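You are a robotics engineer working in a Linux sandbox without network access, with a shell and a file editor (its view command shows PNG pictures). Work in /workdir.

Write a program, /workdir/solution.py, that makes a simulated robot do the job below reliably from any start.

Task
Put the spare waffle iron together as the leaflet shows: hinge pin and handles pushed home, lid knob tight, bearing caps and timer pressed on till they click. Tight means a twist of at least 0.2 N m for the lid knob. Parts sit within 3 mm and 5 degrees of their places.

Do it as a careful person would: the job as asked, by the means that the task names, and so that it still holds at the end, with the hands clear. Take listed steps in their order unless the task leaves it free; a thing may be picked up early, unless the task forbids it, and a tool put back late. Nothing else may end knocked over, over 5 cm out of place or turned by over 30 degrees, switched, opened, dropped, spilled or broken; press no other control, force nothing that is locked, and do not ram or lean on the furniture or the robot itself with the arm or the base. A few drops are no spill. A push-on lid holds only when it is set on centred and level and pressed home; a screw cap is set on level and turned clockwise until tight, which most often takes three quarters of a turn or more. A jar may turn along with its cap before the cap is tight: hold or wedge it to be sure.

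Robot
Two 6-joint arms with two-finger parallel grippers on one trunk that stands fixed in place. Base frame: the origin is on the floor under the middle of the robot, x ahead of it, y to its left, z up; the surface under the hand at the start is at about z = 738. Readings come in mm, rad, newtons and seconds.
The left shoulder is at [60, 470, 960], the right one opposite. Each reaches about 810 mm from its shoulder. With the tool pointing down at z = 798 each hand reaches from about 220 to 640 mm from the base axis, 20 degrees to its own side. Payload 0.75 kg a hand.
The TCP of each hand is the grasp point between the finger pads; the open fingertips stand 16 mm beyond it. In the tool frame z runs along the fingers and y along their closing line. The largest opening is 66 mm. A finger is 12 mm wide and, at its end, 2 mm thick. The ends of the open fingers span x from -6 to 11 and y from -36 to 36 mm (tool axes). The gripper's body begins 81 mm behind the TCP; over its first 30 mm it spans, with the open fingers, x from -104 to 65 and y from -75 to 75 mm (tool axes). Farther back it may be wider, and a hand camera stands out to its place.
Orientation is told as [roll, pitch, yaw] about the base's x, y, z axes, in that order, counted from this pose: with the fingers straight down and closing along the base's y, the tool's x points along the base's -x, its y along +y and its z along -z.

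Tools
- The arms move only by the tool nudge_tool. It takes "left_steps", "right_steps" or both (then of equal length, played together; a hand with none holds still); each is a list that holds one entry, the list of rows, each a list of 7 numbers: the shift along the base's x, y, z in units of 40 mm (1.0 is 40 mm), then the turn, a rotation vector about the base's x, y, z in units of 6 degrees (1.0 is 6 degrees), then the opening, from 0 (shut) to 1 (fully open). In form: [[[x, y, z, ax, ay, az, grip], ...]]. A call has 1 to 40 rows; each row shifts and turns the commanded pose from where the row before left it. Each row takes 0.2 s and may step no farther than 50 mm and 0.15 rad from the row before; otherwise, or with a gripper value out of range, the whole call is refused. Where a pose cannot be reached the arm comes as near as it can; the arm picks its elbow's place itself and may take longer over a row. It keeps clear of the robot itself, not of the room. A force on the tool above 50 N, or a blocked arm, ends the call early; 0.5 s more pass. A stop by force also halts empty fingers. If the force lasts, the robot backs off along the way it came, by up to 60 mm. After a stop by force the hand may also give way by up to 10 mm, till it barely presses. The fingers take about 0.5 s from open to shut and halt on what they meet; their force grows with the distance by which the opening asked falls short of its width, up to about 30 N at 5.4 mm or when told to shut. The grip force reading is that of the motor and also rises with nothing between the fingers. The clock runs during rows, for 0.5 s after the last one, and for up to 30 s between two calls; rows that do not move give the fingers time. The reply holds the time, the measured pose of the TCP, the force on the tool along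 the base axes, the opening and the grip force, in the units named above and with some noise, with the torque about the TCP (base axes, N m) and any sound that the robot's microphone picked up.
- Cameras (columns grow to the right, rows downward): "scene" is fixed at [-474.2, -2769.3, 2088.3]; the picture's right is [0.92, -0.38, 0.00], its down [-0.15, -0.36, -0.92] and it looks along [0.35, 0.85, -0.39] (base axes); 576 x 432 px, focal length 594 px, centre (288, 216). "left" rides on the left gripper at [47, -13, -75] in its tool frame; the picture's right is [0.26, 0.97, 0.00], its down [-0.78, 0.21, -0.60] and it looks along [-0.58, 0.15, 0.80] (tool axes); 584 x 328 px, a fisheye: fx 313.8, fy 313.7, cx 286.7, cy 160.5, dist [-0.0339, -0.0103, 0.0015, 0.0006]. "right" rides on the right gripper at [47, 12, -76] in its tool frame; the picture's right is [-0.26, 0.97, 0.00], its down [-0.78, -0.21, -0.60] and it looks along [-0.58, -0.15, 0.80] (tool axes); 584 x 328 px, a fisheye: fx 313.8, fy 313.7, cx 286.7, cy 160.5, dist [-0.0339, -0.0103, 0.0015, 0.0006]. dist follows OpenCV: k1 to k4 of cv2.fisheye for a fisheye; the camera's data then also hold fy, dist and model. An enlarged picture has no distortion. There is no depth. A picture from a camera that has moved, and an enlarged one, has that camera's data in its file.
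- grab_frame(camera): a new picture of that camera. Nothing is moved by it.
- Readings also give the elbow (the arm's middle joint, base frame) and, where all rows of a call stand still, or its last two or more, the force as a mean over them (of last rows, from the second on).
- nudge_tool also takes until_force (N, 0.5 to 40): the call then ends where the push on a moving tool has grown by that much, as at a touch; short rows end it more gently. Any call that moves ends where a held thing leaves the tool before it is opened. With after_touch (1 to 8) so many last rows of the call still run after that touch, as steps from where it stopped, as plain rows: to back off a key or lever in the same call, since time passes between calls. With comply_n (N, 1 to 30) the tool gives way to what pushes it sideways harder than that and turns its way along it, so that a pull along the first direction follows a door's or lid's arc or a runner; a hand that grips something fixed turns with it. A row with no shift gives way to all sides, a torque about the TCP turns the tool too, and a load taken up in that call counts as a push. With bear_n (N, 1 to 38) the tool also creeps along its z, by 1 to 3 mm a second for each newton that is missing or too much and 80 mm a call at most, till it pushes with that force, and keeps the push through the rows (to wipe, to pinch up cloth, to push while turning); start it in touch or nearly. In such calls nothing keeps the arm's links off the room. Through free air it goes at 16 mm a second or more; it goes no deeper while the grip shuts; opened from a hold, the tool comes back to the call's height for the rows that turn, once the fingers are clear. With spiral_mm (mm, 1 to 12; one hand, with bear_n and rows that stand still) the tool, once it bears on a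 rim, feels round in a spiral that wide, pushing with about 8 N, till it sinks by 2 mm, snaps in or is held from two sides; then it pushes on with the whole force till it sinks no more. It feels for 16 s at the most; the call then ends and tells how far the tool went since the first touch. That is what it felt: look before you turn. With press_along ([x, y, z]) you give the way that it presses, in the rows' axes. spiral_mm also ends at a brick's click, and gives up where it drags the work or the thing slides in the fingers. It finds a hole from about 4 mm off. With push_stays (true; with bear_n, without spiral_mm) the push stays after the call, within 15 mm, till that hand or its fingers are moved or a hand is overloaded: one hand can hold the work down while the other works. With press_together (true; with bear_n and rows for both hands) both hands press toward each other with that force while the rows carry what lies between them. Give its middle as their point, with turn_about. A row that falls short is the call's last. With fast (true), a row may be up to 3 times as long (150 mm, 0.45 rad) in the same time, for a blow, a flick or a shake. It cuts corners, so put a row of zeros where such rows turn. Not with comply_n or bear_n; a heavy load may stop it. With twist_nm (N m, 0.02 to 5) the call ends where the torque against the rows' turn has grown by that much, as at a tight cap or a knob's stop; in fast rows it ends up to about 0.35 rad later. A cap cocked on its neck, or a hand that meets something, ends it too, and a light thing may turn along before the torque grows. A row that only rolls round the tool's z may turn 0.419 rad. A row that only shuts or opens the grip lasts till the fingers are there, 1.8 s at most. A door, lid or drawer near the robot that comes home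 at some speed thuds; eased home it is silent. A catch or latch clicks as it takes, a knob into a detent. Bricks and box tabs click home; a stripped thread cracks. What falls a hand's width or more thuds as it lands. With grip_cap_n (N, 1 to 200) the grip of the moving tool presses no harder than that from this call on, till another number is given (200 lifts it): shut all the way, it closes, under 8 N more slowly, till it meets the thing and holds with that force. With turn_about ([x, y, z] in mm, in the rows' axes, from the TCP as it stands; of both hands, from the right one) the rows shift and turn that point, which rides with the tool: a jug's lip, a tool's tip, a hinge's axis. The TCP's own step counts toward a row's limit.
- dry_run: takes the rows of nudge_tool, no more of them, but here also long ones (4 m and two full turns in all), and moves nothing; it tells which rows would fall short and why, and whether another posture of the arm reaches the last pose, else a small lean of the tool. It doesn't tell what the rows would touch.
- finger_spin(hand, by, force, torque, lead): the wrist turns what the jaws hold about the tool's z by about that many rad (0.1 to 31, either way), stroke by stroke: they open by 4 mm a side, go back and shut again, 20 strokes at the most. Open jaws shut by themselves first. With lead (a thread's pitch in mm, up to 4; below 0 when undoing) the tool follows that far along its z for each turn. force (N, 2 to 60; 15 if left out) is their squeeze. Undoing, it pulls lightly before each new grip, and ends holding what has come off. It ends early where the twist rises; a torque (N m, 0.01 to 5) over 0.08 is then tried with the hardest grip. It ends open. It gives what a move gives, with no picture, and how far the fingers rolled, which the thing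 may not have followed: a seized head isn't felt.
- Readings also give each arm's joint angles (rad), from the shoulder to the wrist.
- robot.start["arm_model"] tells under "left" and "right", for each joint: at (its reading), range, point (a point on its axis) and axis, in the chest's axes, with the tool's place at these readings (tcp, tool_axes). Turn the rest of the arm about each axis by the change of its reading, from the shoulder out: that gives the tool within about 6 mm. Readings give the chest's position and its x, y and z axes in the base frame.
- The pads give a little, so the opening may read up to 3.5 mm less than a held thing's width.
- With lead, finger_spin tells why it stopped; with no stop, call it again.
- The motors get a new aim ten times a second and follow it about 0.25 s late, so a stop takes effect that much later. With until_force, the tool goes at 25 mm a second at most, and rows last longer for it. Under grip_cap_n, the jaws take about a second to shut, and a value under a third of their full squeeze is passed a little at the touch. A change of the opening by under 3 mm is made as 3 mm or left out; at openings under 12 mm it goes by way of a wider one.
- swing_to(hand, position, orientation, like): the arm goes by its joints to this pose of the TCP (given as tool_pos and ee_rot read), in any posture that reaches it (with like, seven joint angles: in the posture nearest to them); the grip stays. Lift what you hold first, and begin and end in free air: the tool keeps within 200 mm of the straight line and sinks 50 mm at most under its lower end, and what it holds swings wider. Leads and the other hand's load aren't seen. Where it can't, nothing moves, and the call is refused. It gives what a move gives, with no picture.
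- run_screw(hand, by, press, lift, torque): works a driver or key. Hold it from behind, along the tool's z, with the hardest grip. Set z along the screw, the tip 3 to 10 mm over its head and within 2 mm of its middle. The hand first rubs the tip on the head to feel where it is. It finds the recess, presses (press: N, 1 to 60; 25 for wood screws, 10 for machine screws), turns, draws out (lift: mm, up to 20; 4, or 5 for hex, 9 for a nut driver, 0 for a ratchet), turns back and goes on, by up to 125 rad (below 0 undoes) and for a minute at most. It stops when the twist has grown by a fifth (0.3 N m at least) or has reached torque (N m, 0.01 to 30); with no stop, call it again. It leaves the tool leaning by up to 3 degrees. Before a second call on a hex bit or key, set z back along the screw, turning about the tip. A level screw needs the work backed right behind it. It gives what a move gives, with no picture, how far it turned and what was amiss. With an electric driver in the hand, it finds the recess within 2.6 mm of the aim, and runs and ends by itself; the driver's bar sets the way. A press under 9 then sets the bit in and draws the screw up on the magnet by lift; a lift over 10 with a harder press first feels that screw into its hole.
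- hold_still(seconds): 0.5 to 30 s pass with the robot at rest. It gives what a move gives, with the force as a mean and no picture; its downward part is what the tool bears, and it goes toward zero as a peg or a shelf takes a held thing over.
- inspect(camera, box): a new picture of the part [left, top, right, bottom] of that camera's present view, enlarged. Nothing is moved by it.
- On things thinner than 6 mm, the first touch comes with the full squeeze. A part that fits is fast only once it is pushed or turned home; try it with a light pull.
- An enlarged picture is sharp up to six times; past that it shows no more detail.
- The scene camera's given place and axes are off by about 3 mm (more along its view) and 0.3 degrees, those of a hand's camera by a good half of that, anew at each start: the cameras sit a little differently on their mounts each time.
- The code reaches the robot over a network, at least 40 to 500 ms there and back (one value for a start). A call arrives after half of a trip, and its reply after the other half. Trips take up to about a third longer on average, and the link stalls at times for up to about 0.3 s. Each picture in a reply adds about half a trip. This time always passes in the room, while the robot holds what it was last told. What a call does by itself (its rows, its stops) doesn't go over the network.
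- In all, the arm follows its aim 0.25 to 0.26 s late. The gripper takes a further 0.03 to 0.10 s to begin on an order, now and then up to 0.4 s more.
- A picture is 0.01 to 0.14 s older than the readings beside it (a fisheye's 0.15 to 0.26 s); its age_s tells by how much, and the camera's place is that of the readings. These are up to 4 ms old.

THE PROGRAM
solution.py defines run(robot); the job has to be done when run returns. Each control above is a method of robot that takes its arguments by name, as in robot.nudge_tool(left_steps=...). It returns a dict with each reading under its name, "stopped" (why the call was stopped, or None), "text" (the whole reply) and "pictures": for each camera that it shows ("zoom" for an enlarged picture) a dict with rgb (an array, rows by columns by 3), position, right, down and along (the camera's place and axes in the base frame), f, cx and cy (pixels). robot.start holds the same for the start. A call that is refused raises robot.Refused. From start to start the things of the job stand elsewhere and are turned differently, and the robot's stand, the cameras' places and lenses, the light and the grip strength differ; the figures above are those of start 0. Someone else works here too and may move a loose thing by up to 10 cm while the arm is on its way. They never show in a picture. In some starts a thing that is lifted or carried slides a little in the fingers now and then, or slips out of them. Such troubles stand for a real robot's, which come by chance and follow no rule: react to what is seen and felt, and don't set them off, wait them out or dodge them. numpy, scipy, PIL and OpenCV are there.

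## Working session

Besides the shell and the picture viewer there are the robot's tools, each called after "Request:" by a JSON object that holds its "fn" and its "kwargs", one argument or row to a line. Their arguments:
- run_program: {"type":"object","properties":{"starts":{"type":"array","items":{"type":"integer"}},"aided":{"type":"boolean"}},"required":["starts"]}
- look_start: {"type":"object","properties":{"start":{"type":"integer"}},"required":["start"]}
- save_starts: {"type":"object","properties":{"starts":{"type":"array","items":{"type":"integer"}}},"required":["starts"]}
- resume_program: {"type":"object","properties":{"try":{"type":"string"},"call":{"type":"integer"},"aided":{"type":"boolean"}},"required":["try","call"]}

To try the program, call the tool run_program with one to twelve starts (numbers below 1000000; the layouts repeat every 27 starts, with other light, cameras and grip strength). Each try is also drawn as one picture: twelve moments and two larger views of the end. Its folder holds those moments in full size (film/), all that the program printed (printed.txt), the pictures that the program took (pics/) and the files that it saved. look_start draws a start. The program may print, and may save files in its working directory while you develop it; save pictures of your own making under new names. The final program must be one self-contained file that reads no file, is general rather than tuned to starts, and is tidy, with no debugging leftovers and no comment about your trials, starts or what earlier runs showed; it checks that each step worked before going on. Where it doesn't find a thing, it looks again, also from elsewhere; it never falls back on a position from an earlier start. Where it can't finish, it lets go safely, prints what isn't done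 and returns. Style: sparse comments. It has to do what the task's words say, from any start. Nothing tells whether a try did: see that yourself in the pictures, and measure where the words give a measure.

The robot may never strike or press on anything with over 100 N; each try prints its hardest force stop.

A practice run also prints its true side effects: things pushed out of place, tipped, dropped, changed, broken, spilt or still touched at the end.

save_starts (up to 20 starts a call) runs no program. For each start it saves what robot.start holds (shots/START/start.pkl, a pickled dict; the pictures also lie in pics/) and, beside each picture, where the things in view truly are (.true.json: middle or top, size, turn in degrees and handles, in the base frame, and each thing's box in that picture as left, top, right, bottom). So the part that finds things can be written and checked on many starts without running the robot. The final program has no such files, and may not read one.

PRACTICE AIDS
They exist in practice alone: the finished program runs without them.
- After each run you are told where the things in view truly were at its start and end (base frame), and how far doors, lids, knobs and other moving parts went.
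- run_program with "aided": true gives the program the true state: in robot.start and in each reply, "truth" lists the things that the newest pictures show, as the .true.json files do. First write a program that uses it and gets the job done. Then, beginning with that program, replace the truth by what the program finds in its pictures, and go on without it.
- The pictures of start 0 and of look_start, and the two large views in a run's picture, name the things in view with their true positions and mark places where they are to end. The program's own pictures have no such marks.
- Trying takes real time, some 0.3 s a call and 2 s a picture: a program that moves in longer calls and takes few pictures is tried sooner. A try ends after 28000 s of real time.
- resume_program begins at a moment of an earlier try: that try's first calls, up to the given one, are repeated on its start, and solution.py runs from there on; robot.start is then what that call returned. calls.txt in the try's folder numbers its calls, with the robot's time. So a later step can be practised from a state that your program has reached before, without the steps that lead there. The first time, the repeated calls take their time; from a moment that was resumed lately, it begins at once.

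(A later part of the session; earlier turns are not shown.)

```bash
cd /workdir; cat src/b_shape.py src/c_edge.py
```

```text
# ---------------------------------------------------------------- shapes

CREASE, SOFT, INNER = 0, 1, 2
AXES = {"z": np.eye(3), "x": np.array([EY, EZ, EX]).T, "y": np.array([EZ, EX, EY]).T}


class Convex:
    """Half spaces n.p <= d, cut by a cylinder (centre, axis, radius) if one is given."""

    def __init__(self, n, d, tube=None):
        self.n, self.d, self.tube = np.array(n, float), np.array(d, float), tube

    def span(self, P, V, grow):
        den = V @ self.n.T
        den[np.abs(den) < 1e-9] = 1e-9
        t = (self.d + grow - P @ self.n.T) / den
        near = np.where(den < 0, t, -1e9).max(1)
        far = np.where(den > 0, t, 1e9).min(1)
        if self.tube:
            centre, axis, radius = self.tube
            p = P - centre
            p = p - np.outer(p @ axis, axis)
            v = V - np.outer(V @ axis, axis)
            a, b = (v * v).sum(1) + 1e-12, (p * v).sum(1)
            disc = b * b - a * ((p * p).sum(1) - (radius + grow) ** 2)
            root = np.sqrt(np.maximum(disc, 0))
            near = np.where(disc > 0, np.maximum(near, (-b - root) / a), 1e9)
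            far = np.minimum(far, (-b + root) / a)
        return near, far


def cuboid(x, y, z):
    return Convex(np.vstack([-np.eye(3), np.eye(3)]), [-x[0], -y[0], -z[0], x[1], y[1], z[1]])


def drum(radius, ends, centre=(0, 0), axis="z"):
    M = AXES[axis]
    return Convex([-M[:, 2], M[:, 2]], [-ends[0], ends[1]], (M @ vec(*centre, 0), M[:, 2], radius))


def hull(points):
    planes = np.unique(ConvexHull(points).equations.round(4), axis=0)
    return Convex(planes[:, :3], -planes[:, 3])


def pm(a, middle=0.0):
    return middle - a, middle + a


class Shape:
    """Sampled edges of a part, and the solids that hide them."""

    def __init__(self, step):
        self.step, self.rows, self.solids = step, [], []

    def add(self, P, D, A, B, kind, r, weight):
        n = len(P)
        self.rows.append(np.hstack([np.broadcast_to(np.asarray(v, float), (n, 3)) for v in (P, D, A, B)]
                                   + [np.tile([kind, r, weight], (n, 1))]))

    def count(self, length):
        return max(2, int(length / self.step))

    def line(self, p, q, a, b, kind=CREASE, r=0.0, weight=1.0):
        p, q, a, b = vec(*p), vec(*q), unit(a), unit(b)
        n = self.count(np.linalg.norm(q - p))
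        P = p + np.outer((np.arange(n) + 1) / (n + 1), q - p) - r * (a + b) / (1 + a @ b)
        self.add(P, unit(q - p), a, b, kind, r, weight)

    def ring(self, radius, level, a, b, kind=CREASE, r=0.0, centre=(0, 0), axis="z", keep=None, weight=1.0):
        """A circular edge; a and b are the (radial, axial) normals of its two faces."""
        a, b, M = unit(a), unit(b), AXES[axis]
        n = max(20, self.count(2 * np.pi * radius))
        t = np.arange(n) * 2 * np.pi / n
        out = np.stack([np.cos(t), np.sin(t), 0 * t], 1)
        inset = r * (a + b) / (1 + a @ b)
        P = (out * (radius - inset[0]) + vec(*centre, level - inset[1])) @ M.T
        D, A, B = np.cross(EZ, out) @ M.T, (out * a[0] + EZ * a[1]) @ M.T, (out * b[0] + EZ * b[1]) @ M.T
        k = np.ones(n, bool) if keep is None else keep(out @ M.T)
        self.add(P[k], D[k], A[k], B[k], kind, r, weight)

    def rod(self, radius, ends, centre=(0, 0), axis="z", solid=True):
        M = AXES[axis]
        n = self.count(ends[1] - ends[0])
        P = np.array([M @ vec(*centre, h) for h in np.linspace(*ends, n + 2)[1:-1]])
        sides = [M[:, 0], M[:, 1], -M[:, 0], -M[:, 1]]
        for i in range(4):
            self.add(P, M[:, 2], sides[i], sides[i - 1], SOFT, radius, 1.0)
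        if solid:
            self.solid(drum(radius, ends, centre, axis))

    def prism(self, outline, ends, axis="z", r=0.0, caps=(CREASE, CREASE), sides=True, skip=(), weight=1.0):
        """Edges of an extruded outline; anticlockwise for a body, clockwise for a hole."""
        M, outline = AXES[axis], np.array(outline, float)
        along = np.roll(outline, -1, 0) - outline
        normals = [M @ unit((d[1], -d[0], 0)) for d in along]
        for i, p in enumerate(outline):
            if i not in skip:
                for level, sign, kind in zip(ends, (-1, 1), caps):
                    if kind is not None:
                        face = M[:, 2] * (-sign if kind == INNER else sign)
                        self.line(M @ vec(*p, level), M @ vec(*(p + along[i]), level), normals[i], face, kind,
                                  r if kind != INNER else 0, weight)
            if sides and i not in skip and (i - 1) % len(outline) not in skip:
                convex = along[i - 1][0] * along[i][1] - along[i - 1][1] * along[i][0] > 0
                self.line(M @ vec(*p, ends[0]), M @ vec(*p, ends[1]), normals[i - 1], normals[i],
                          CREASE if convex else INNER, r if convex else 0, weight)

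    def box(self, x, y, z, solid=True, **how):
        self.prism(rectangle(x, y), z, **how)
        if solid:
            self.solid(cuboid(x, y, z), r=how.get("r", 0.0))

    def patch(self, x, y, z, weight=1.0):
        corners = rectangle(x, y)
        for i in range(4):
            self.line((*corners[i - 1], z), (*corners[i], z), EZ, EZ, INNER, weight=weight)

    def solid(self, body, hole=None, r=0.0):
        self.solids.append((body, hole, 0.25 + 0.45 * r))

    def done(self):
        E = np.vstack(self.rows)
        self.P, self.D, self.A, self.B = E[:, 0:3], E[:, 3:6], E[:, 6:9], E[:, 9:12]
        self.kind, self.r, self.weight = E[:, 12:].T
        self.middle = (self.P.min(0) + self.P.max(0)) / 2
        self.size = np.linalg.norm(self.P - self.middle, axis=1).max()
        return self

    def skin(self, step=2.5):
        """Points on the upper and the lower surface."""
        low, high = self.P.min(0) - 3, self.P.max(0) + 3
        x, y = np.meshgrid(np.arange(low[0], high[0], step), np.arange(low[1], high[1], step))
        P = np.stack([x.ravel(), y.ravel(), np.zeros(x.size)], 1)
        V = np.tile(EZ, (len(P), 1))
        found = [self.P]
        for body, hole, _ in self.solids:
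            bottom, top = body.span(P, V, 0)
            if hole is not None:
                first, last = hole.span(P, V, 0)
                top, bottom = (np.where((first < top) & (top < last), first, top),
                               np.where((first < bottom) & (bottom < last), last, bottom))
            found += [(P + np.outer(z, EZ))[bottom < top] for z in (bottom, top)]
        return np.vstack(found)

    def facing(self, eye):
        """Places of the edge samples as seen from eye, which of them face it, and which are outline."""
        v = eye - self.P
        v /= np.linalg.norm(v, axis=1, keepdims=True)
        a, b = (self.A * v).sum(1), (self.B * v).sum(1)
        outline = (a > 0) != (b > 0)
        n = np.where(outline[:, None], self.A * np.abs(b)[:, None] + self.B * np.abs(a)[:, None], self.A + self.B)
        X = self.P + n * (self.r / np.maximum(np.linalg.norm(n, axis=1), 1e-9))[:, None]
        seen = np.where(self.kind == CREASE, (a > 0) | (b > 0),
                        np.where(self.kind == SOFT, outline, (a > 0.05) & (b > 0.05)))
        return X, seen, outline

    def hides(self, X, eye, grow=None):
        V = eye - X
        length = np.linalg.norm(V, axis=1)
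        V = V / length[:, None]
        hidden = np.zeros(len(X), bool)
        for body, hole, slack in self.solids:
            g = -slack if grow is None else grow
            near, far = body.span(X, V, g)
            near, far = np.maximum(near, 0), np.minimum(far, length)
            hit = near < far
            if hole is not None and hit.any():
                first, last = hole.span(X, V, -g)
                hit &= (near < first) | (far > last)
            hidden |= hit
        return hidden


def rectangle(x, y):
    return [(x[0], y[0]), (x[1], y[0]), (x[1], y[1]), (x[0], y[1])]


# ---------------------------------------------------------------- edges in pictures

BINS = 8


class View:
    """A picture made ready for the search for edges."""

    def __init__(self, pic):
        self.cam = Camera(pic)
        self.rgb = self.cam.rgb
        self.size = vec(*self.rgb.shape[1::-1])
        self.img = cv2.GaussianBlur(np.sqrt(self.rgb.astype(np.float32) + 6) * 16, (0, 0), 0.8)
        self.free = np.ones(self.rgb.shape[:2], bool)
        grey = self.img.mean(2)
        grain = np.abs(cv2.Laplacian(grey, -1))[self.rgb.max(2) < 250]
        self.floor = max(0.5, 0.9 * float(np.median(grain))) if grain.size else 0.5
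        self.maps = {}

    def inside(self, uv):
        ok = ((uv > 2) & (uv < self.size - 3)).all(-1)
        at = np.where(ok[..., None], uv + 0.5, 0).astype(int)
        return ok & self.free[at[..., 1], at[..., 0]]

    def edge_maps(self, spread):
        """For each direction, how near a sharp edge of that direction lies, less the clutter there."""
        if not self.maps:
            soft = cv2.GaussianBlur(self.img, (0, 0), 0.7)
            gx, gy = cv2.Sobel(soft, -1, 1, 0) / 8, cv2.Sobel(soft, -1, 0, 1) / 8
            xx, yy, xy = (gx * gx).sum(2), (gy * gy).sum(2), (gx * gy).sum(2)
            angle = 0.5 * np.arctan2(2 * xy, xx - yy)
            g = np.sqrt(xx + yy)
            v, u = np.indices(g.shape, np.float32)
            du, dv = np.cos(angle), np.sin(angle)
            beside = {k: cv2.remap(g, u + k * du, v + k * dv, cv2.INTER_LINEAR) for k in (-4, -1, 1, 4)}
            sharp = g - 0.5 * (beside[-4] + beside[4])
            ridge = (g >= beside[-1]) & (g > beside[1]) & (sharp > self.floor) & (sharp > 0.3 * g) & self.free
            self.ridges = [ridge & (np.abs(wrap(angle - k * np.pi / BINS, np.pi)) < 0.3) for k in range(BINS)]
        if spread not in self.maps:
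            near = []
            for ridge in self.ridges:
                ridge = ridge.astype(np.float32)
                lines = (ridge > 0) & (cv2.boxFilter(ridge, -1, (7, 7), normalize=False) > 3.5)
                d = cv2.distanceTransform((~lines).astype(np.uint8), cv2.DIST_L2, 3)
                near.append(np.exp(-0.5 * (np.minimum(d, 99) / spread) ** 2))
            near = np.array(near)
            self.maps[spread] = (near - 0.6 * np.roll(near, BINS // 2, 0)) * self.free
        return self.maps[spread]

    def profiles(self, uv, normal, reach):
        """Offsets and strengths of the sharp edges across each sample."""
        k = np.arange(-reach - 5, reach + 6, dtype=np.float32)
        along = np.stack([normal[:, 1], -normal[:, 0]], 1)
        line = uv[:, None] + k[None, :, None] * normal[:, None]
        cut = 0
        for d in (-2.2, -0.75, 0.75, 2.2):
            m = (line + d * along[:, None]).astype(np.float32)
            cut = cut + cv2.remap(self.img, m[..., 0], m[..., 1], cv2.INTER_LINEAR,
                                  borderMode=cv2.BORDER_REPLICATE) / 4
        g = np.linalg.norm(cut[:, 2:] - cut[:, :-2], axis=2) / 2
        low, mid, high = g[:, 3:-5], g[:, 4:-4], g[:, 5:-3]
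        sharp = mid - 0.5 * (np.minimum(g[:, :-8], g[:, 1:-7]) + np.minimum(g[:, 8:], g[:, 7:-1]))
        peak = (mid >= high) & (mid > low) & (sharp > self.floor) & (sharp > 0.3 * mid) & self.inside(line[:, 5:-5])
        offset = k[5:-5] + 0.5 * (low - high) / np.minimum(low - 2 * mid + high, -1e-6)
        return offset, np.where(peak, np.minimum(sharp / (6 * self.floor), 1.0), 0.0)


class Trace:
    """The edge samples of one shape that a view shows; C is the shape's pose in the camera."""

    def __init__(self, view, shape, C, others=(), most=400):
        self.view = view
        eye = inv(C)[:3, 3]
        X, seen, outline = shape.facing(eye)
        P = apply(C, X)
        seen &= (P[:, 2] > 15) & view.inside(view.cam.pixels(P))
        index = np.flatnonzero(seen)
        index = index[~shape.hides(X[index], eye)]
        for other, O in others:
            back = inv(O)
            index = index[~other.hides(apply(back, P[index]), back[:3, 3], 0.3)]
        if len(index) > most:
            index = index[np.linspace(0, len(index) - 1, most).astype(int)]
        uv = view.cam.pixels(P[index])
        t = view.cam.pixels(apply(C, X[index] + 0.1 * shape.D[index])) - uv
        length = np.linalg.norm(t, axis=1) + 1e-9
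        self.index, self.X, self.uv, self.outline = index, X[index], uv, outline[index]
        self.normal = np.stack([-t[:, 1], t[:, 0]], 1) / length[:, None]
        self.weight = shape.weight[index] * np.minimum(length * 10 * shape.step / 4, 1.0)
        self.bin = np.round(np.arctan2(self.normal[:, 1], self.normal[:, 0]) / np.pi * BINS).astype(int) % BINS

    def search(self, reach):
        self.offset, self.strength = self.view.profiles(self.uv, self.normal, reach)

    def moved(self, C):
        return ((self.view.cam.pixels(apply(C, self.X)) - self.uv) * self.normal).sum(1)

    def slopes(self, C):
        """Change of each sample's offset with a shift and a turn of the shape in its own axes."""
        P = apply(C, self.X)
        uv = self.view.cam.pixels(P)
        g = np.stack([((self.view.cam.pixels(P + 0.01 * e) - uv) * self.normal).sum(1) for e in np.eye(3)], 1)
        g = 100 * g @ C[:3, :3]
        return np.hstack([g, np.cross(self.X, g)])

    def pull(self, C, blur):
        """Distance of each sample to the edge that it most likely belongs to, and the trust in that."""
        d = self.offset - self.moved(C)[:, None]
        w = self.strength * np.exp(-0.5 * (d / blur) ** 2)
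        total = w.sum(1)
        return (w * d).sum(1) / (total + 1e-9), total / (total + 0.12)
```

```bash
cd /workdir; cat src/e_belief.py src/f_arm.py src/dev_min.py
```

```text
# ---------------------------------------------------------------- what is known, and how well

class Belief:
    """A Kalman filter over the arms' errors, the cameras' mounts and the places of all things."""

    def __init__(self):
        self.P = np.zeros((0, 0))
        self.nodes = []
        self.dice = np.random.RandomState(1)

    def add(self, node, cov):
        node.at = slice(len(self.P), len(self.P) + len(cov))
        self.P = np.pad(self.P, (0, len(cov)))
        self.P[node.at, node.at] = cov
        self.nodes.append(node)

    def fade(self, at, kept, cov):
        self.P[at, :] *= kept
        self.P[:, at] *= kept
        self.P[at, at] += cov

    def relative(self, eye, body):
        """The body's pose in the camera, its slopes against the state, and its covariance."""
        C = inv(eye.pose()) @ body.pose()
        G = body.slopes() - adjoint(inv(C)) @ eye.slopes()
        return C, G, G @ self.P @ G.T + spread(0.1, 0.1, 0.1, 0.05, 0.05, 0.05)

    def take(self, eye, body, fit):
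        C, G, S = self.relative(eye, body)
        PG = self.P @ G.T
        gain = PG @ np.linalg.inv(S)
        dx = gain @ unscrew(inv(C) @ fit.C)
        goal = C @ screw(G @ dx)
        for _ in range(2):
            for node in self.nodes:
                node.shift(dx[node.at])
            dx = gain @ unscrew(inv(body.pose()) @ eye.pose() @ goal)
        self.P = self.P - PG @ np.linalg.solve(np.eye(6) + fit.H @ S, fit.H) @ PG.T
        self.P = (self.P + self.P.T) / 2


class Body:
    def __init__(self, belief, parent, local, cov, shape=None):
        self.belief, self.parent, self.local, self.shape = belief, parent, local, shape
        belief.add(self, cov)

    def pose(self):
        return self.local if self.parent is None else self.parent.pose() @ self.local

    def slopes(self):
        if self.parent is None:
            G = np.zeros((6, len(self.belief.P)))
        else:
            G = adjoint(inv(self.local)) @ self.parent.slopes()
        G[:, self.at] += np.eye(6)
        return G

    def shift(self, dx):
        self.local = self.local @ screw(dx)

    def put(self, parent, local, cov):
        self.parent, self.local = parent, local
        self.belief.fade(self.at, 0.0, cov)

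    def loosen(self, cov):
        self.belief.fade(self.at, 1.0, cov)


class Fit:
    """The pose C of a shape in a view, from its edges and a prior (C0, S)."""

    def __init__(self, view, shape, C0, S, others=(), start=None):
        self.view, self.shape, self.C0, self.S, self.others = view, shape, C0, S, others
        self.C = C0 if start is None else start
        self.H = np.zeros((6, 6))
        self.match = self.shown = self.strain = 0.0

    def trace(self, most=400):
        return Trace(self.view, self.shape, self.C, self.others, most)

    def guesses(self, dice, count=3):
        """The likeliest poses, by trying many from the prior on the edge maps."""
        t = self.trace(140)
        if len(t.uv) < 12:
            return []
        root = np.linalg.cholesky(self.S)
        P, cam = apply(self.C, t.X), self.view.cam
        flow = np.array([cam.pixels(apply(self.C @ screw(0.01 * e), t.X)) - cam.pixels(P) for e in root.T]) * 100
        reach = np.sqrt(np.mean(((flow * t.normal).sum(2) ** 2).sum(0)))
        if reach < 1.5:
            return [self.C]
        t.weight /= t.weight.sum()

        def scores(z, blur):
            uv = t.uv.astype(np.float32) + np.tensordot(z.astype(np.float32), flow.astype(np.float32), 1) + 0.5
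            u, v = (np.clip(uv[..., k], 0, self.view.size[k] - 1).astype(int) for k in (0, 1))
            return self.view.edge_maps(blur)[t.bin, v, u] @ t.weight - 0.004 * (z * z).sum(1)

        blur = 2 if reach < 5 else 4 if reach < 18 else 7
        z = dice.randn(int(np.clip(60 * reach ** 1.7, 600, 16000)), 6) * 1.3
        z[0] = 0
        score, found = scores(z, blur), []
        across = (flow * t.normal).sum(2)
        metric = (across * t.weight) @ across.T
        jog = np.linalg.cholesky(np.linalg.inv(np.eye(6) + metric / blur ** 2))
        for _ in range(count):
            best = z[score.argmax()]
            score[(((z - best) @ metric) * (z - best)).sum(1) < (1.2 * blur) ** 2] = -9
            for size, fine in ((1.0, blur), (0.6, min(blur, 4)), (0.4, 2), (0.2, 2)):
                near = best + np.vstack([np.zeros(6), dice.randn(300, 6) @ jog.T * size])
                best = near[scores(near, fine).argmax()]
            found.append(self.C @ screw(root @ best))
        return found

    def refine(self):
        stiff = np.linalg.inv(self.S)
        for reach, blurs in ((8, (2.5, 2.0, 1.6, 1.3)), (4, (1.2, 1.0, 1.0))):
            t = self.trace()
            if len(t.uv) < 12:
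                self.match = self.shown = 0.0
                return self
            t.search(reach)
            scale = self.view.cam.f[0] / np.linalg.norm(apply(self.C, t.X), axis=1)
            for blur in blurs:
                d, trust = t.pull(self.C, blur)
                w = trust * t.weight
                w *= min(0.3, 24 / (w.sum() + 1e-9)) / (0.45 ** 2 + (0.22 * scale) ** 2)
                J = t.slopes(self.C)
                self.H = (J.T * w) @ J
                off = unscrew(inv(self.C0) @ self.C)
                self.C = self.C @ screw(np.linalg.solve(self.H + stiff, (J.T * w) @ d - stiff @ off))
        weight = t.weight * np.where(t.outline, 1.0, 0.5)
        self.shown = t.weight.sum()
        self.match = t.pull(self.C, np.maximum(1.0, 0.25 * scale)[:, None])[1] @ weight / weight.sum()
        self.strain = off @ stiff @ off
        return self

    def worth(self):
        return self.match - 0.004 * self.strain

    def best(self, dice, count=3):
        fits = [Fit(self.view, self.shape, self.C0, self.S, self.others, C).refine()
                for C in self.guesses(dice, count)]
        return max(fits, key=Fit.worth, default=self)


# ---------------------------------------------------------------- the arms

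PLAY = vec(0.2, 1.7, 0.5, 0.3, 0.3, 0.35) * DEG
GIVE = vec(0.2, 0.22, 0.2, 1.0, 1.0, 1.0) * DEG
SAG = vec(0, 0.65, 0.6, 0, 0, 0)
Q_MID = vec(0.5, 0.3, 1.5, 0, 1.2, 0)
DRIFT = spread(0.45, 0.45, 0.45, 0.08, 0.08, 0.08)
FINGER = np.array([(-1.6, 0, 16), (8.5, 0, 16), (8.5, 1.3, 16), (-1.6, 1.3, 16), (18, 5, -34), (18, 25, -34),
                   (-29, 7, -60), (-29, 25, -60), (18, 7, -60), (18, 25, -60)])
KNUCKLE = np.array([(21 + 11 * np.cos(a), y, 11 * np.sin(a) - 46) for a in np.arange(12) * np.pi / 6 for y in (5, 26)]
                   + [(x, y, -66) for x in (-28, 24) for y in (6, 30)])


def finger_edges(width):
    s = Shape(1.5)
    for k in (-1, 1):
        back, front, outer, heel, brow = [(x, k * (y + width / 2), z) for x, y, z in (
            (-1.62, -0.13, 16), (8.45, -0.13, 16), (8.45, 1.14, 16), (-23.5, 5.94, -45), (15.65, 18.96, -22))]
        s.line(front, back, (0, -k, 0), EZ, weight=3)
        s.line(back, heel, (0, -k, 0), (-1, 0, 0.15))
        s.line(outer, brow, (0, k, 0.4), (1, 0, 0.25))
    return s.done()


def read_pose(reply, hand):
    roll, pitch, yaw = reply[hand + "_ee_rot"]
    return pose(reply[hand + "_tool_pos"], rz(yaw) @ ry(pitch) @ rx(roll) @ DOWN)


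class Arm:
    """One arm: where its tool truly is, and the rows that bring it somewhere in spite of play and sag."""

    def __init__(self, hand, start, belief):
        self.hand, self.belief = hand, belief
        self.errors = np.zeros(36)
        deviation = np.r_[vec(1.5, 0.6, 0.6, 3.5, 2.5, 4) * DEG, np.full(6, 0.25 * DEG),
                          vec(0, 0.03, 0.08, 0.3, 0.3, 0) * DEG, 5, 5, 5, np.full(3, 0.35 * DEG),
                          0.8, 0.8, 0.8, np.full(3, 0.1 * DEG), np.sqrt(np.diag(DRIFT))]
        belief.add(self, np.diag(deviation ** 2))
        self.held, self.grip, self.q = None, 1.0, None
        self.bias, self.side = np.zeros(6), np.zeros(6)
        self.note(start)
        self.command = forward(hand, self.q)
        self.given_mount = inv(read_pose(start, hand)) @ Camera(start["pictures"][hand]).T
        self.lens = Camera(start["pictures"][hand])
        self.eye = Body(belief, self, self.given_mount, spread(1.8, 1.8, 1.8, 0.17, 0.17, 0.17))
        self.fingers = Body(belief, self, np.eye(4), np.zeros((6, 6)))

    def note(self, reply):
        q = np.delete(np.array(reply[self.hand + "_joint angles"], float), 2)
        finer = joints_for(self.hand, read_pose(reply, self.hand))
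        if finer is not None and np.abs(finer - q).max() < 0.004:
            q = finer
        if self.q is not None:
            far, turned = gap(forward(self.hand, q), forward(self.hand, self.q))
            kept = np.exp(-far / 200 - turned / 1.5)
            self.errors[30:] *= kept
            self.belief.fade(slice(self.at.stop - 6, self.at.stop), kept, (1 - kept ** 2) * DRIFT)
        self.q = q
        self.width = reply[self.hand + "_gripper_width"]
        self.force = np.array(reply.get(self.hand + "_mean force", reply[self.hand + "_contact_force"]))

    def load(self, q):
        tau = weight_torques(self.hand, q)
        if self.held is not None and self.held.borne:
            tau = tau + torques(self.hand, q, -EZ * self.held.borne, apply(self.held.local, self.held.kind.centre))
        return tau

    def _offsets(self, q):
        e = self.errors
        return e[:6] + e[6:12] * (q - Q_MID) + e[12:18] * self.load(q)

    def _ends(self):
        S = pose(shoulder(self.hand))
        return S @ screw(self.errors[18:24]) @ inv(S), screw(self.errors[24:30] + self.errors[30:])

    def pose(self, q=None):
        q = self.q if q is None else q
        base, tool = self._ends()
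        return base @ forward(self.hand, q + self._offsets(q)) @ tool

    def joints(self, T, margin=0.05):
        """The readings at which the tool truly is at T, or None."""
        base, tool = self._ends()
        q = joints_for(self.hand, inv(base) @ T @ inv(tool))
        if q is None:
            return None
        q = q - self._offsets(q - self.errors[:6])
        inside = np.all(q > Q_LOW + margin) and np.all(q < Q_HIGH - margin)
        return q if inside and q[2] > 0.3 + margin and q[4] > 0.15 + margin else None

    def slopes(self):
        axes, points, T = arm_axes(self.hand, self.q + self._offsets(self.q))
        J = np.vstack([(np.cross(axes, T[:3, 3] - points) @ T[:3, :3]).T, (axes @ T[:3, :3]).T])
        G = np.zeros((6, len(self.belief.P)))
        G[:, self.at] = np.hstack([J, J * (self.q - Q_MID), J * self.load(self.q),
                                   adjoint(inv(T) @ pose(shoulder(self.hand))), np.eye(6), np.eye(6)])
        return G

    def shift(self, dx):
        self.errors = self.errors + dx

    def sag(self, q):
        return GIVE * (self.load(q) - (1 - SAG) * weight_torques(self.hand, q))

    def rows(self, path, push=None):
        """Rows for a list of joint readings; push is a force that the tool is to exert at the end."""
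        rows, last = [], self.q
        for k, q in enumerate(path):
            self.side = np.clip(self.side + (q - last) / (0.04 * DEG + 0.04 * PLAY), -1, 1)
            self.aim = q - self.sag(q) - self.bias + self.side * PLAY / 2
            if push is not None:
                self.aim = self.aim + GIVE * torques(self.hand, q, push[k])
            rows += self.rows_to(forward(self.hand, self.aim))
            last = q
        return rows

    def rows_to(self, T):
        shift = T[:3, 3] - self.command[:3, 3]
        turn = rotvec(T[:3, :3] @ self.command[:3, :3].T)
        n = int(max(np.linalg.norm(shift) / 48, np.linalg.norm(turn) / 0.145)) + 1
        self.command = T
        return [[*map(float, shift / 40 / n), *map(float, turn / (6 * DEG) / n), self.grip]] * n

    def learn(self):
        """After a move through free air: correct the sag by where the joints came to rest."""
        off = self.q - self.aim - self.sag(self.q) - self.bias
        sliding = np.abs(self.side) > 0.9
        beyond = off - np.clip(off, -PLAY / 2, PLAY / 2)
        self.bias += np.where(sliding, 0.5 * (off + self.side * PLAY / 2 + beyond), beyond)
        self.side = np.clip(-(self.q - self.aim - self.sag(self.q) - self.bias) / (PLAY / 2), -1, 1)

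    def mask(self, view):
        covered = np.zeros(view.free.shape, np.uint8)
        back = inv(self.eye.local)
        for k in (-1, 1):
            for piece in (FINGER, KNUCKLE):
                P = apply(back, (piece + EY * self.width / 2) * (1, k, 1))
                P = P[P[:, 2] > 1]
                rim = P[ConvexHull(P[:, :2] / P[:, 2:]).vertices]
                rim = np.concatenate([np.linspace(rim[i - 1], rim[i], 8) for i in range(len(rim))])
                cv2.fillPoly(covered, [np.clip(view.cam.pixels(rim), -9000, 9000).round().astype(np.int32)], 1)
        grow = 2 * int(1.5 + view.cam.f[0] / 300) + 1
        view.free = (cv2.dilate(covered, np.ones((grow, grow))) == 0) & (view.rgb.max(2) > 0)

import pickle
def tool_of(r, hand):
    a = r[hand + "_ee_rot"]
    return pose(r[hand + "_tool_pos"], rz(a[2]) @ ry(a[1]) @ rx(a[0]) @ DOWN)

CAM = {}
class Dev:
    def __init__(self, robot):
        self.robot = robot
        self.r = robot.start
        self.cmd = {h: tool_of(self.r, h) for h in SIDE}
        self.grip = {h: 1.0 for h in SIDE}
        self.pic = dict(self.r["pictures"])
        self.mount = {h: inv(self.cmd[h]) @ Camera(self.pic[h]).T for h in SIDE if h in self.pic}
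    def q(self, hand):
        return np.delete(np.array(self.r[hand + "_joint angles"]), 2)
    def tool(self, hand):
        return tool_of(self.r, hand)
    def rows(self, hand, Ts, grip=None, **kw):
        if grip is not None: self.grip[hand] = grip
        rows = []
        A = self.cmd[hand]
        for B in Ts:
            rows.append(list((B[:3,3]-A[:3,3])/40) + list(rotvec(B[:3,:3]@A[:3,:3].T)/(6*DEG)) + [self.grip[hand]])
            A = B
        for i in range(0, len(rows), 40):
            self.r = self.robot.nudge_tool(**{hand + "_steps": [[[float(x) for x in r] for r in rows[i:i+40]]]}, **kw)
        self.cmd[hand] = A
        extra = {k: v for k, v in self.r.items() if not k.startswith(("left_", "right_", "chest", "left joints", "right joints")) and k not in ("text", "pictures", "truth", "time", "head pan, tilt") and v is not None}
        if extra: print("  !!", extra)
        return self.r
    def line(self, hand, B, step=30, astep=0.1, rest=1, **kw):
        A = self.cmd[hand]
        d, a = gap(A, B)
        n = int(max(1, np.ceil(d/step), np.ceil(a/astep)))
        return self.rows(hand, [blend(A, B, (i+1)/n) for i in range(n)] + [B]*rest, **kw)
    def arc(self, hand, B, step=35, astep=0.12, **kw):
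        qa = joints_for(hand, self.cmd[hand]); qb = joints_for(hand, B)
        if qa is None: qa = self.q(hand)
        if qb is None:
            print("unreachable", hand, B.round(2)); return None
        n = 1
        while True:
            Ts = [self.cmd[hand]] + [forward(hand, qa + (qb-qa)*(i+1)/n) for i in range(n)]
            g = np.array([gap(Ts[i], Ts[i+1]) for i in range(n)])
            if g[:,0].max() < step and g[:,1].max() < astep: break
            n += 1
        return self.rows(hand, Ts[1:] + [B], **kw)
    def cam(self, name):
        c = Camera(self.pic[name])
        if name != "scene": c.T = self.tool(name) @ self.mount[name]
        return c
    def zoom(self, name, P, size):
        c = self.cam(name)
        uv = c.project(np.asarray(P, float))
        half = max(size/2 * c.f[0] / np.linalg.norm(P - c.T[:3,3]), 20)
        H, W = c.rgb.shape[:2]
        k = 4/3 if name == "scene" else 1
        box = [int(max(0, uv[0]-half*k)), int(max(0, uv[1]-half)), int(min(W, uv[0]+half*k)), int(min(H, uv[1]+half))]
        if box[2]-box[0] < 10 or box[3]-box[1] < 10:
            print("out of view", name, P); return None
        return self.robot.inspect(camera=name, box=box)
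    def look_pose(self, hand, target, dist, azim, elev, pix=(287, 90)):
        """Tool pose that puts target at the pixel, seen from azim/elev."""
        target = np.asarray(target, float)
        d = vec(np.cos(azim)*np.cos(elev), np.sin(azim)*np.cos(elev), -np.sin(elev))
        c = Camera(self.pic[hand]); c.T = self.mount[hand]
        ray = c.rays(vec(*pix))
        best = None
        for spin in np.arange(-180, 180, 10)*DEG:
            ax = np.cross(ray, d); R = rot(unit(ax)*np.arctan2(np.linalg.norm(ax), ray@d))
            R = rot(d*spin) @ R
            T = pose(target - d*dist - R @ self.mount[hand][:3,3], R)
            q = joints_for(hand, T, 0.05)
            if q is None or q[4] < 0.3: continue
            cost = abs(q[3]) + 0.3*abs(q[5]) + 0.3*abs(q[4]-1.3)
            if best is None or cost < best[0]: best = (cost, T)
        return None if best is None else best[1]
def truth(r, name, k=0):
    t = [x for x in r["truth"] if x["name"] == name][k]
    return flat(t["centre"][0], t["centre"][1], t["foot_top_z"][0], t["yaw"]*DEG)
```

```bash
cd /workdir; cat pmodels.py calib.py
```

```text
# parametric models used for measuring
def m_block(p, s):
    w,hx,t,c=p['w'],p['hx'],p['top'],p['c']
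    half=[(w,p['z0']),(w,t-c),(w-c,t),(p['slot']+c,t),(p['slot'],t-c),(p['slot'],p['z1'])]
    s.prism(half+[(-y,z) for y,z in half[::-1]],pm(hx),'x')
    s.box(pm(p['px']),pm(p['py']),(0,p['z0']),caps=(CREASE,None))
    s.solid(cuboid(pm(hx),pm(w),(p['z0'],p['z1'])))
    for k in (-1,1):
        s.solid(hull([(x,k*y,z) for x in pm(hx) for y,z in half]))
P_block=dict(w=19,hx=12,z0=12,z1=28,top=40,slot=11.4,c=1.5,px=6.6,py=10.5)
def m_cap(p,s):
    s.box(pm(p['hx']),pm(p['hy']),(p['z0'],p['top']),r=1.5)
    for k in (-1,1):
        y=sorted((k*p['yi'],k*p['hy']))
        s.box(pm(p['hx']),y,(0,p['z0']),caps=(CREASE,None),solid=False,skip=(0 if k>0 else 2,))
        s.solid(cuboid(pm(p['hx']),y,(0,p['z0'])),cuboid(pm(12.5),pm(19.5),(-5,50)))
        for j in (-1,1):
            s.line((j*p['hx'],k*p['yi'],1),(j*p['hx'],k*p['yi'],p['z0']),(j,0,0),(0,-k,0))
            s.line((j*p['xi'],k*p['yi'],1),(j*p['xi'],k*p['yi'],p['z0']),(-j,0,0),(0,-k,0))
P_cap=dict(hx=15.5,hy=24.5,z0=30,top=36,yi=12.5,xi=12.5)
def m_handle(p,s):
    s.prism(rectangle(pm(p['hy']),(0,p['h'])),(-p['hx'],p['xc']),'x')
    s.solid(cuboid((-p['hx'],p['xc']),pm(p['hy']),(0,p['h'])),cuboid((-50,20),pm(p['iy']),pm(p['iz'],10)))
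    s.box((p['xc'],p['hx']),pm(p['hy']),(0,p['h']),r=1.5)
    s.prism(rectangle(pm(p['iy']),pm(p['iz'],10))[::-1],(-p['hx']+p['c'],20),'x',caps=(CREASE,None),sides=False)
P_handle=dict(hx=37,hy=12,h=20,xc=31,r=1.5,iy=8.3,iz=6.3,c=1)
def m_pin(p,s):
    s.box(pm(p['hx']),(-p['hy'],p['y1']),(0,p['h']),r=p['r'])
    s.rod(p['R'],(p['y1'],p['hy']),(10,0),'y')
    s.ring(p['R'],p['hy'],(1,0),(0,1),centre=(10,0),axis='y',r=p['rt'])
P_pin=dict(hx=10,hy=45,y1=-15,h=20,r=2,R=4,rt=0.5)
def m_knob(p,s):
    s.rod(p['R'],(p['z0'],p['z1']))
    s.ring(p['R'],p['z1'],(1,0),(1,1)); s.ring(p['Rt'],p['top'],(1,1),(0,1)); s.ring(p['R'],p['z0'],(1,0),(1,-1))
    s.solid(drum(p['Rt'],(6,p['top'])))
P_knob=dict(R=15,z0=6.5,z1=19,Rt=13.3,top=21)
def m_timer(p,s):
    s.box(pm(p['hx']),pm(p['hy']),(p['z1'],p['top']),r=p['r'])
    s.box(pm(p['lx']),pm(p['ly']),(0,p['z1']),caps=(CREASE,None))
    s.patch(pm(p['dx']),(p['d0'],p['d1']),p['top']+0.2)
    s.ring(p['br'],p['top']+p['bh'],(1,0),(0,1),centre=(0,p['by']))
P_timer=dict(hx=24,hy=18,z1=10,top=19,r=2,lx=24,ly=18,dx=19,d0=-1,d1=15,br=4.5,by=-9,bh=1)
def m_frame(p,s):
    s.box(pm(p['hx']),pm(p['hy']),(p['z0'],p['h']),r=p['r'])
    s.prism(rectangle(pm(p['fx']+p['fw']),pm(p['fy']+p['fw'])),(p['h'],p['fz']),caps=(INNER,CREASE),sides=False)
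    s.prism(rectangle(pm(p['fx']),pm(p['fy']))[::-1],(p['h'],p['fz']),caps=(INNER,CREASE),sides=False)
    s.solid(cuboid(pm(p['fx']+p['fw']),pm(p['fy']+p['fw']),(p['h'],p['fz'])),cuboid(pm(p['fx']),pm(p['fy']),(0,50)))
    for k,n in ((-1,'xl'),(1,'xr')):
        s.box(pm(p['px'],k*p[n]),pm(p['py']),(p['h'],p['top']),r=p['pr'],caps=(INNER,CREASE),solid=False)
        s.solid(cuboid(pm(p['px'],k*p[n]),pm(p['py']),(p['h'],p['top'])),cuboid(pm(p['sx']+p['c'],k*p[n]),pm(p['sy']+p['c']),(90,120)),r=1)
        s.prism(rectangle(pm(p['sx'],k*p[n]),pm(p['sy']))[::-1],(90,p['top']-p['cz']),caps=(None,CREASE),sides=False)
        s.prism(rectangle(pm(p['sx']+p['c'],k*p[n]),pm(p['sy']+p['c']))[::-1],(90,p['top']),caps=(None,CREASE),sides=False)
    s.patch(pm(p['lw'],p['lx']),pm(p['lh'],p['ly']),p['h']+0.3)
    s.ring(p['gr'],p['h']+2,(1,0),(0,1),centre=(p['gx'],p['gy']))
P_frame=dict(hx=170,hy=105,h=16,r=3,fx=101.5,fy=91.5,fw=4,fz=20,px=15,py=28,top=104,xl=150,xr=150,z0=2,pr=0.8,sx=7,sy=11,c=1.2,cz=1.2,lx=140,ly=-70,lw=22,lh=20,gr=4,gx=-140,gy=-70)
def m_pan(p,s):
    for k in (-1,1):
        for (a,b,c,d) in (((k*p['hx'],-80),(k*p['hx'],80),(k,0,0),0),((-90,k*p['hy']),(90,k*p['hy']),(0,k,0),1)):
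            c=vec(*c); i=-c[:2]*p['t']
            s.line((*a,p['h']),(*b,p['h']),c,EZ); s.line((*(a+i),p['h']),(*(b+i),p['h']),-c,EZ)
            s.line((*a,0),(*b,0),c,-EZ,r=p['r']); s.line((*(a+i),p['f']),(*(b+i),p['f']),-c,EZ,INNER)
        s.box(pm(p['tx']),sorted((k*p['ty0'],k*p['ty1'])),(p['tz'],p['top']))
    s.solid(cuboid(pm(p['hx']),pm(p['hy']),(0,p['h'])),cuboid(pm(p['hx']-p['t']),pm(p['hy']-p['t']),(p['f'],50)),r=2)
P_pan=dict(hx=100,hy=90,h=17,t=2,r=3,f=2,tx=22,ty0=87,ty1=90,tz=17,top=32)
def m_housing(p,s):
    R,h=p['R'],p['h']
    off=lambda P: np.abs(P[:,0])>0.19
    s.ring(R,h,(1,0),(0,1),keep=off); s.ring(p['Ri'],h,(-1,0),(0,1),keep=off); s.ring(R,0,(1,0),(0,-1),r=p['r'])
    s.ring(p['Rf'],p['f'],(-1,0),(0,1),INNER)
    s.rod(R,(3,h),solid=False); s.solid(drum(R,(0,h)),drum(p['Ri'],(p['f'],99)),r=2)
    for k in (-1,1):
        for j in (-1,1):
            s.line((j*p['nx'],k*(p['Ri']-1),h),(j*p['nx'],k*(R-1.5),h),(-j,0,0),EZ)
    z=(p['s0'],p['s1'])
    s.box((-p['xs'],-94),pm(p['sw']),z,skip=(1,)); s.box((94,p['x1']),pm(p['sw']),z,skip=(3,))
    s.box((p['x1'],p['x2']),pm(p['tw']),(p['t0'],p['t1']),skip=(3,))
    for k in (-1,1):
        y=sorted((k*p['ly0'],k*p['ly1'])); c=(p['lz'],-p['lx'])
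        s.rod(p['lr'],y,c,'y')
        for e,n in zip(y,(-1,1)):
            s.ring(p['lr'],e,(1,0),(0,n),centre=c,axis='y',keep=lambda P:P[:,2]>-0.6); s.ring(p['lh'],e,(-1,0),(0,n),centre=c,axis='y')
        s.box((-p['ax'],-93),y,(p['a0'],p['a1']),skip=(1,))
P_housing=dict(R=95,h=28,Ri=88,Rf=86,r=2,f=4,nx=14,s0=10,s1=24,xs=164,sw=11,x1=195,x2=254,tw=7.5,t0=12,t1=22,ly0=15,ly1=26,lx=112,lz=40,lr=9,lh=5,ax=120,a0=14,a1=24)
def m_lid(p,s):
    R=p['R']
    s.ring(R,0,(1,0),(0,-1)); s.rod(R,(0,p['h']),solid=False); s.solid(drum(R,(0,p['h'])))
    s.ring(R,p['h'],(1,0),(1,1)); s.ring(p['R1'],p['h1'],(1,1),(0.1,1)); s.solid(drum(p['R1'],(0,p['h1'])))
    s.ring(p['hr'],p['hz'],(-1,0),(0,1))
    s.box((p['c0'],p['c1']),pm(p['cw']),(p['cb'],p['ct']),caps=(None,CREASE))
    s.box((96,p['x2']),pm(p['tw']),(p['t0'],p['t1']),skip=(3,))
    c=(p['lz'],-p['lx'])
    s.rod(p['lr'],pm(p['ly']),c,'y')
    for n in (-1,1):
        s.ring(p['lr'],n*p['ly'],(1,0),(0,n),centre=c,axis='y',keep=lambda P:P[:,0]<0.5); s.ring(p['lh'],n*p['ly'],(-1,0),(0,n),centre=c,axis='y')
    s.box((-p['ax'],-94),pm(p['ly']),(p['a0'],p['a1']),skip=(1,))
P_lid=dict(R=95,h=20,R1=84,h1=32,hr=4.8,hz=36,c0=42,c1=78,cw=12,cb=35,ct=46,x2=250,tw=7.5,t0=16,t1=26,lx=116,lz=14,lr=9,ly=15,lh=5,ax=108,a0=12,a1=22)
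def m_eared(p,s):
    R,h=p['R'],p['h']
    off=lambda P: np.abs(P[:,0])>0.16
    s.ring(R,h,(1,0),(0,1),keep=off); s.ring(p['Ri'],h,(-1,0),(0,1)); s.ring(R,0,(1,0),(0,-1),r=p['r']); s.rod(R,(2,h),solid=False)
    s.solid(drum(R,(0,h)),drum(p['Ri'],(p['f'],99)),r=1)
    s.box(pm(p['ew']),(87,p['ey']),(p['e0'],p['e1']),skip=(0,)); s.box(pm(p['ew']),(-p['ey'],-87),(p['e0'],p['e1']),skip=(2,))
    for i in range(-3,4):
        for j in range(-3,4):
            if i*i+j*j<=9: s.box(pm(p['b'],i*p['pitch']),pm(p['b'],j*p['pitch']),(p['f'],p['bz']),caps=(None,CREASE),sides=False)
P_eared=dict(R=87,h=24,Ri=80,r=1,f=10,ew=13,ey=115,e0=14,e1=25,b=6.5,pitch=22,bz=18)
def m_bossed(p,s):
    s.ring(p['R'],p['h'],(1,0),(0,1),r=p['r']); s.ring(p['R'],p['z0'],(1,0),(0,-1),r=p['r']); s.rod(p['R'],(p['z0']+1,p['h']-1),solid=False); s.solid(drum(p['R'],(p['z0'],p['h'])),r=1.5)
    s.rod(p['br'],(p['h'],p['bz'])); s.ring(p['br'],p['bz'],(1,0),(0,1),r=0.5); s.ring(p['br'],p['h'],(1,0),(0,1),INNER)
    s.rod(p['sr'],(p['bz'],p['top'])); s.ring(p['sr'],p['top'],(1,0),(0,1),r=0.8); s.ring(p['sr'],p['bz'],(1,0),(0,1),INNER)
P_bossed=dict(R=87,h=14,z0=2,r=1,br=11,bz=37,sr=4,top=57)
MODELS={'bearing block':(m_block,P_block,1.5,0,['w','hx','top']),'bearing cap':(m_cap,P_cap,1.5,0,['hy','top']),'iron handle':(m_handle,P_handle,1.5,0,['hx']),
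'hinge pin':(m_pin,P_pin,1.5,0,['hy']),'lid knob':(m_knob,P_knob,1.5,0,['R','top']),'clip-on timer':(m_timer,P_timer,1.5,0,['hx']),'waffle iron frame':(m_frame,P_frame,2.5,0,['hx','hy','top']),
'drip pan':(m_pan,P_pan,3,0,['hx','hy','top']),'iron housing':(m_housing,P_housing,2.5,-45,['R']),'iron lid':(m_lid,P_lid,2.5,-62.5,['R','ct']),'eared waffle grid':(m_eared,P_eared,3,0,['R','e1']),'bossed waffle grid':(m_bossed,P_bossed,2.5,0,['R','top'])}
P_block.update(px=6.5); P_handle.update(iy=8,iz=6.1,c=1.6); P_pin.update(R=3.8); P_knob.update(z0=6.2,z1=18.6); P_timer.update(top=19.5,d0=-1.4,d1=14.4,by=-9.4)
P_frame.update(h=17,ly=-71.7,gy=-72); P_pan.update(h=16.3)
P_housing.update(h=26,Ri=89.5,Rf=88,nx=15.7,s0=15.4,s1=26,xs=168,x1=180,x2=250,t0=16,t1=26,lx=116,ly0=16,lh=4.6)
P_lid.update(h=24.7,h1=34.4,hz=35,hr=4.5,c0=40.5,c1=75,cw=11.3,tw=7.1,t0=17,t1=27)
P_eared.update(h=25,Ri=81.1,ew=14,e0=13.2,b=6.15,pitch=23); P_bossed.update(z0=5.3,bz=36.7,sr=3.8)
MODELS['iron housing']=MODELS['iron housing'][:3]+(-41,['R'])
import os,pickle
if os.path.exists('dims.pkl'):
    for n,p in pickle.load(open('dims.pkl','rb')).items(): MODELS[n][1].update({k:v for k,v in p.items() if k in MODELS[n][1]})
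import sys,pickle,time
for f in ('src/a_core.py','src/b_shape.py','src/c_edge.py','pmodels.py','src/dev_min.py'): exec(open(f).read())
np.set_printoptions(suppress=True,precision=2,linewidth=200)
def build(name,p=None):
    fn,p0,step,off,fix=MODELS[name]; s=Shape(step); fn(p or p0,s); return s.done()
def twist(T,x): return T@pose(x[:3],rot(x[3:]))
def log6(T): return np.r_[T[:3,3],rotvec(T[:3,:3])]
def adj(T):
    R,p=T[:3,:3],T[:3,3]; A=np.zeros((6,6)); A[:3,:3]=A[3:,3:]=R; A[:3,3:]=np.cross(p,R.T).T; return A
WEDGE=[(-4,0,17),(6,0,17),(6,2.5,17),(-4,2.5,17),(18,0,-34),(18,24,-34),(-16,0,-62),(-16,24,-62),(18,0,-62),(18,24,-62)]
BULGE=[(20+10*np.cos(a),y,-48+10*np.sin(a)) for a in np.arange(12)*np.pi/6 for y in (0,24)]+[(x,y,-66) for x in (-16,22) for y in (0,28)]
def mask(view,mount,width,grow=2):
    m=np.zeros(view.free.shape,np.uint8); back=inv(mount)
    for s in (-1,1):
        for B in (WEDGE,BULGE):
            P=apply(back,np.array(B,float)*(1,s,1)+(0,s*width/2,0)); P=P[P[:,2]>1]
            H=P[ConvexHull(P[:,:2]/P[:,2:]).vertices]
            L=np.concatenate([np.linspace(H[i-1],H[i],8) for i in range(len(H))])
            cv2.fillPoly(m,[np.clip(view.cam.pixels(L),-9000,9000).round().astype(np.int32)],1)
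    view.free=cv2.dilate(m,np.ones((2*grow+1,2*grow+1)))==0
def overlay(view,traces,Cs=None,k=1.5,gam=0.7):
    im=(255*(view.rgb/255.)**gam).astype(np.uint8); im[~view.free]=im[~view.free]//2+np.uint8([0,0,60])
    im=cv2.resize(im,None,fx=k,fy=k,interpolation=cv2.INTER_CUBIC)
    for t in traces:
        for u in t.uv: cv2.circle(im,tuple(np.round(((u+.5)*k-.5)*8).astype(int)),5,(0,255,0),-1,cv2.LINE_AA,3)
    return im
def tile(ims,cols,path='tmp/a.png'):
    h=max(i.shape[0] for i in ims); w=max(i.shape[1] for i in ims); M=np.zeros((h*((len(ims)+cols-1)//cols),w*cols,3),np.uint8)
    for k,i in enumerate(ims): M[k//cols*h:,k%cols*w:][:i.shape[0],:i.shape[1]]=i
    cv2.imwrite(path,M[...,::-1])
def things(L):
    out={}
    for e in L:
        for t in e['truth']:
            if t['name'] in MODELS: out[(t['name'],*t['centre'][:2])]=(t['name'],flat(*t['centre'][:2],t['foot_top_z'][0],t['yaw']*DEG)@flat(MODELS[t['name']][3],0,0))
    return list(out.values())
def traces(view,W,obj,SH,most=300):
    Cs=[inv(W)@T for n,T in obj]; out=[]
    for k,((n,T),C) in enumerate(zip(obj,Cs)):
        if np.linalg.norm(C[:3,3])>650: continue
        oth=[(SH[m],Cs[j]) for j,(m,O) in enumerate(obj) if j!=k and np.linalg.norm(O[:2,3]-T[:2,3])<SH[m].size+SH[n].size+60]
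        t=Trace(view,SH[n],C,oth,most); t.k=k
        if len(t.uv)>8: out.append(t)
    return out
def locate(view,W,obj,SH,rs=np.random.RandomState(0)):
    # stochastic search over turns about the camera and about the fingertips
    W0=W
    for spread,sa,sp,N in ((5,2.5*DEG,5,20000),(3,0.8*DEG,4,6000),(2,0.4*DEG,2,3000)):
        tr=traces(view,W,obj,SH)
        if not tr: return None
        P=np.vstack([apply(inv(W)@obj[t.k][1],t.X) for t in tr]); b=np.concatenate([t.bin for t in tr]); w=np.concatenate([t.weight for t in tr])
        i=rs.choice(len(P),min(200,len(P)),False,w/w.sum()); P,b=P[i],b[i]; uv=view.cam.pixels(P)
        J=np.stack([(view.cam.pixels(apply(inv(twist(np.eye(4),e*1e-3)),P))-uv)*1e3 for e in np.eye(6)],0)
        x=rs.randn(N,6)*np.r_[[sp]*3,[sa]*3]; x[0]=0
        U=(uv+np.tensordot(x,J,1)).astype(np.float32); M=view.edge_maps(spread)
        sc=M[b[None],np.clip(U[...,1]+.5,0,M.shape[1]-1).astype(int),np.clip(U[...,0]+.5,0,M.shape[2]-1).astype(int)].mean(1)
        W=twist(W,x[sc.argmax()])
    for reach,blurs in ((8,(3,2.5,2,1.5)),(5,(1.5,1.2,1,1)),(3,(1,1,.8,.8))):
        tr=traces(view,W,obj,SH)
        for t in tr: t.search(reach)
        for bl in blurs:
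            H=np.diag(np.r_[[1/15**2]*3,[1/0.1**2]*3])*10; g=H@log6(inv(W)@W0); ws=[]
            for t in tr:
                C=inv(W)@obj[t.k][1]; d,w=t.pull(C,bl); J=-t.slopes(C)@adj(inv(C)); ws.append((w,t.weight)); w=w*t.weight
                H+=(J.T*w)@J; g+=(J.T*w)@d
            W=twist(W,np.linalg.solve(H,g))
    w,u=np.hstack(ws)
    return W,H,(w*u).sum()/u.sum(),tr
if __name__=='__main__':
    SH={n:build(n) for n in MODELS}
    s=int(sys.argv[1]); L=pickle.load(open(f'runs/008_start{s}/log.pkl','rb')); obj=things(L); print(len(obj)); ims=[]; out={}
    for i,e in enumerate(L):
        if e['tag'] not in ('pose','small','start'): continue
        v=View(e['pic']); T=tool_of(e['r'],e['hand']); m=inv(T)@v.cam.T; mask(v,m,e['r'][e['hand']+'_gripper_width'],4)
        r=locate(v,v.cam.T,obj,SH)
        if r is None: continue
        W,H,q,tr=r; x=log6(inv(T)@W@inv(m)); out[i]=(W,H,q)
        if i%8==0: print(i,e['tag'],e['hand'],'q %.2f fl %.2f'%(q,v.floor),x[:3],x[3:]/DEG,np.sqrt(np.diag(np.linalg.inv(H)))[:3]); ims.append(overlay(v,tr,k=1))
    pickle.dump(out,open(f'tmp/cams{s}.pkl','wb')); tile(ims[:12],3)
```

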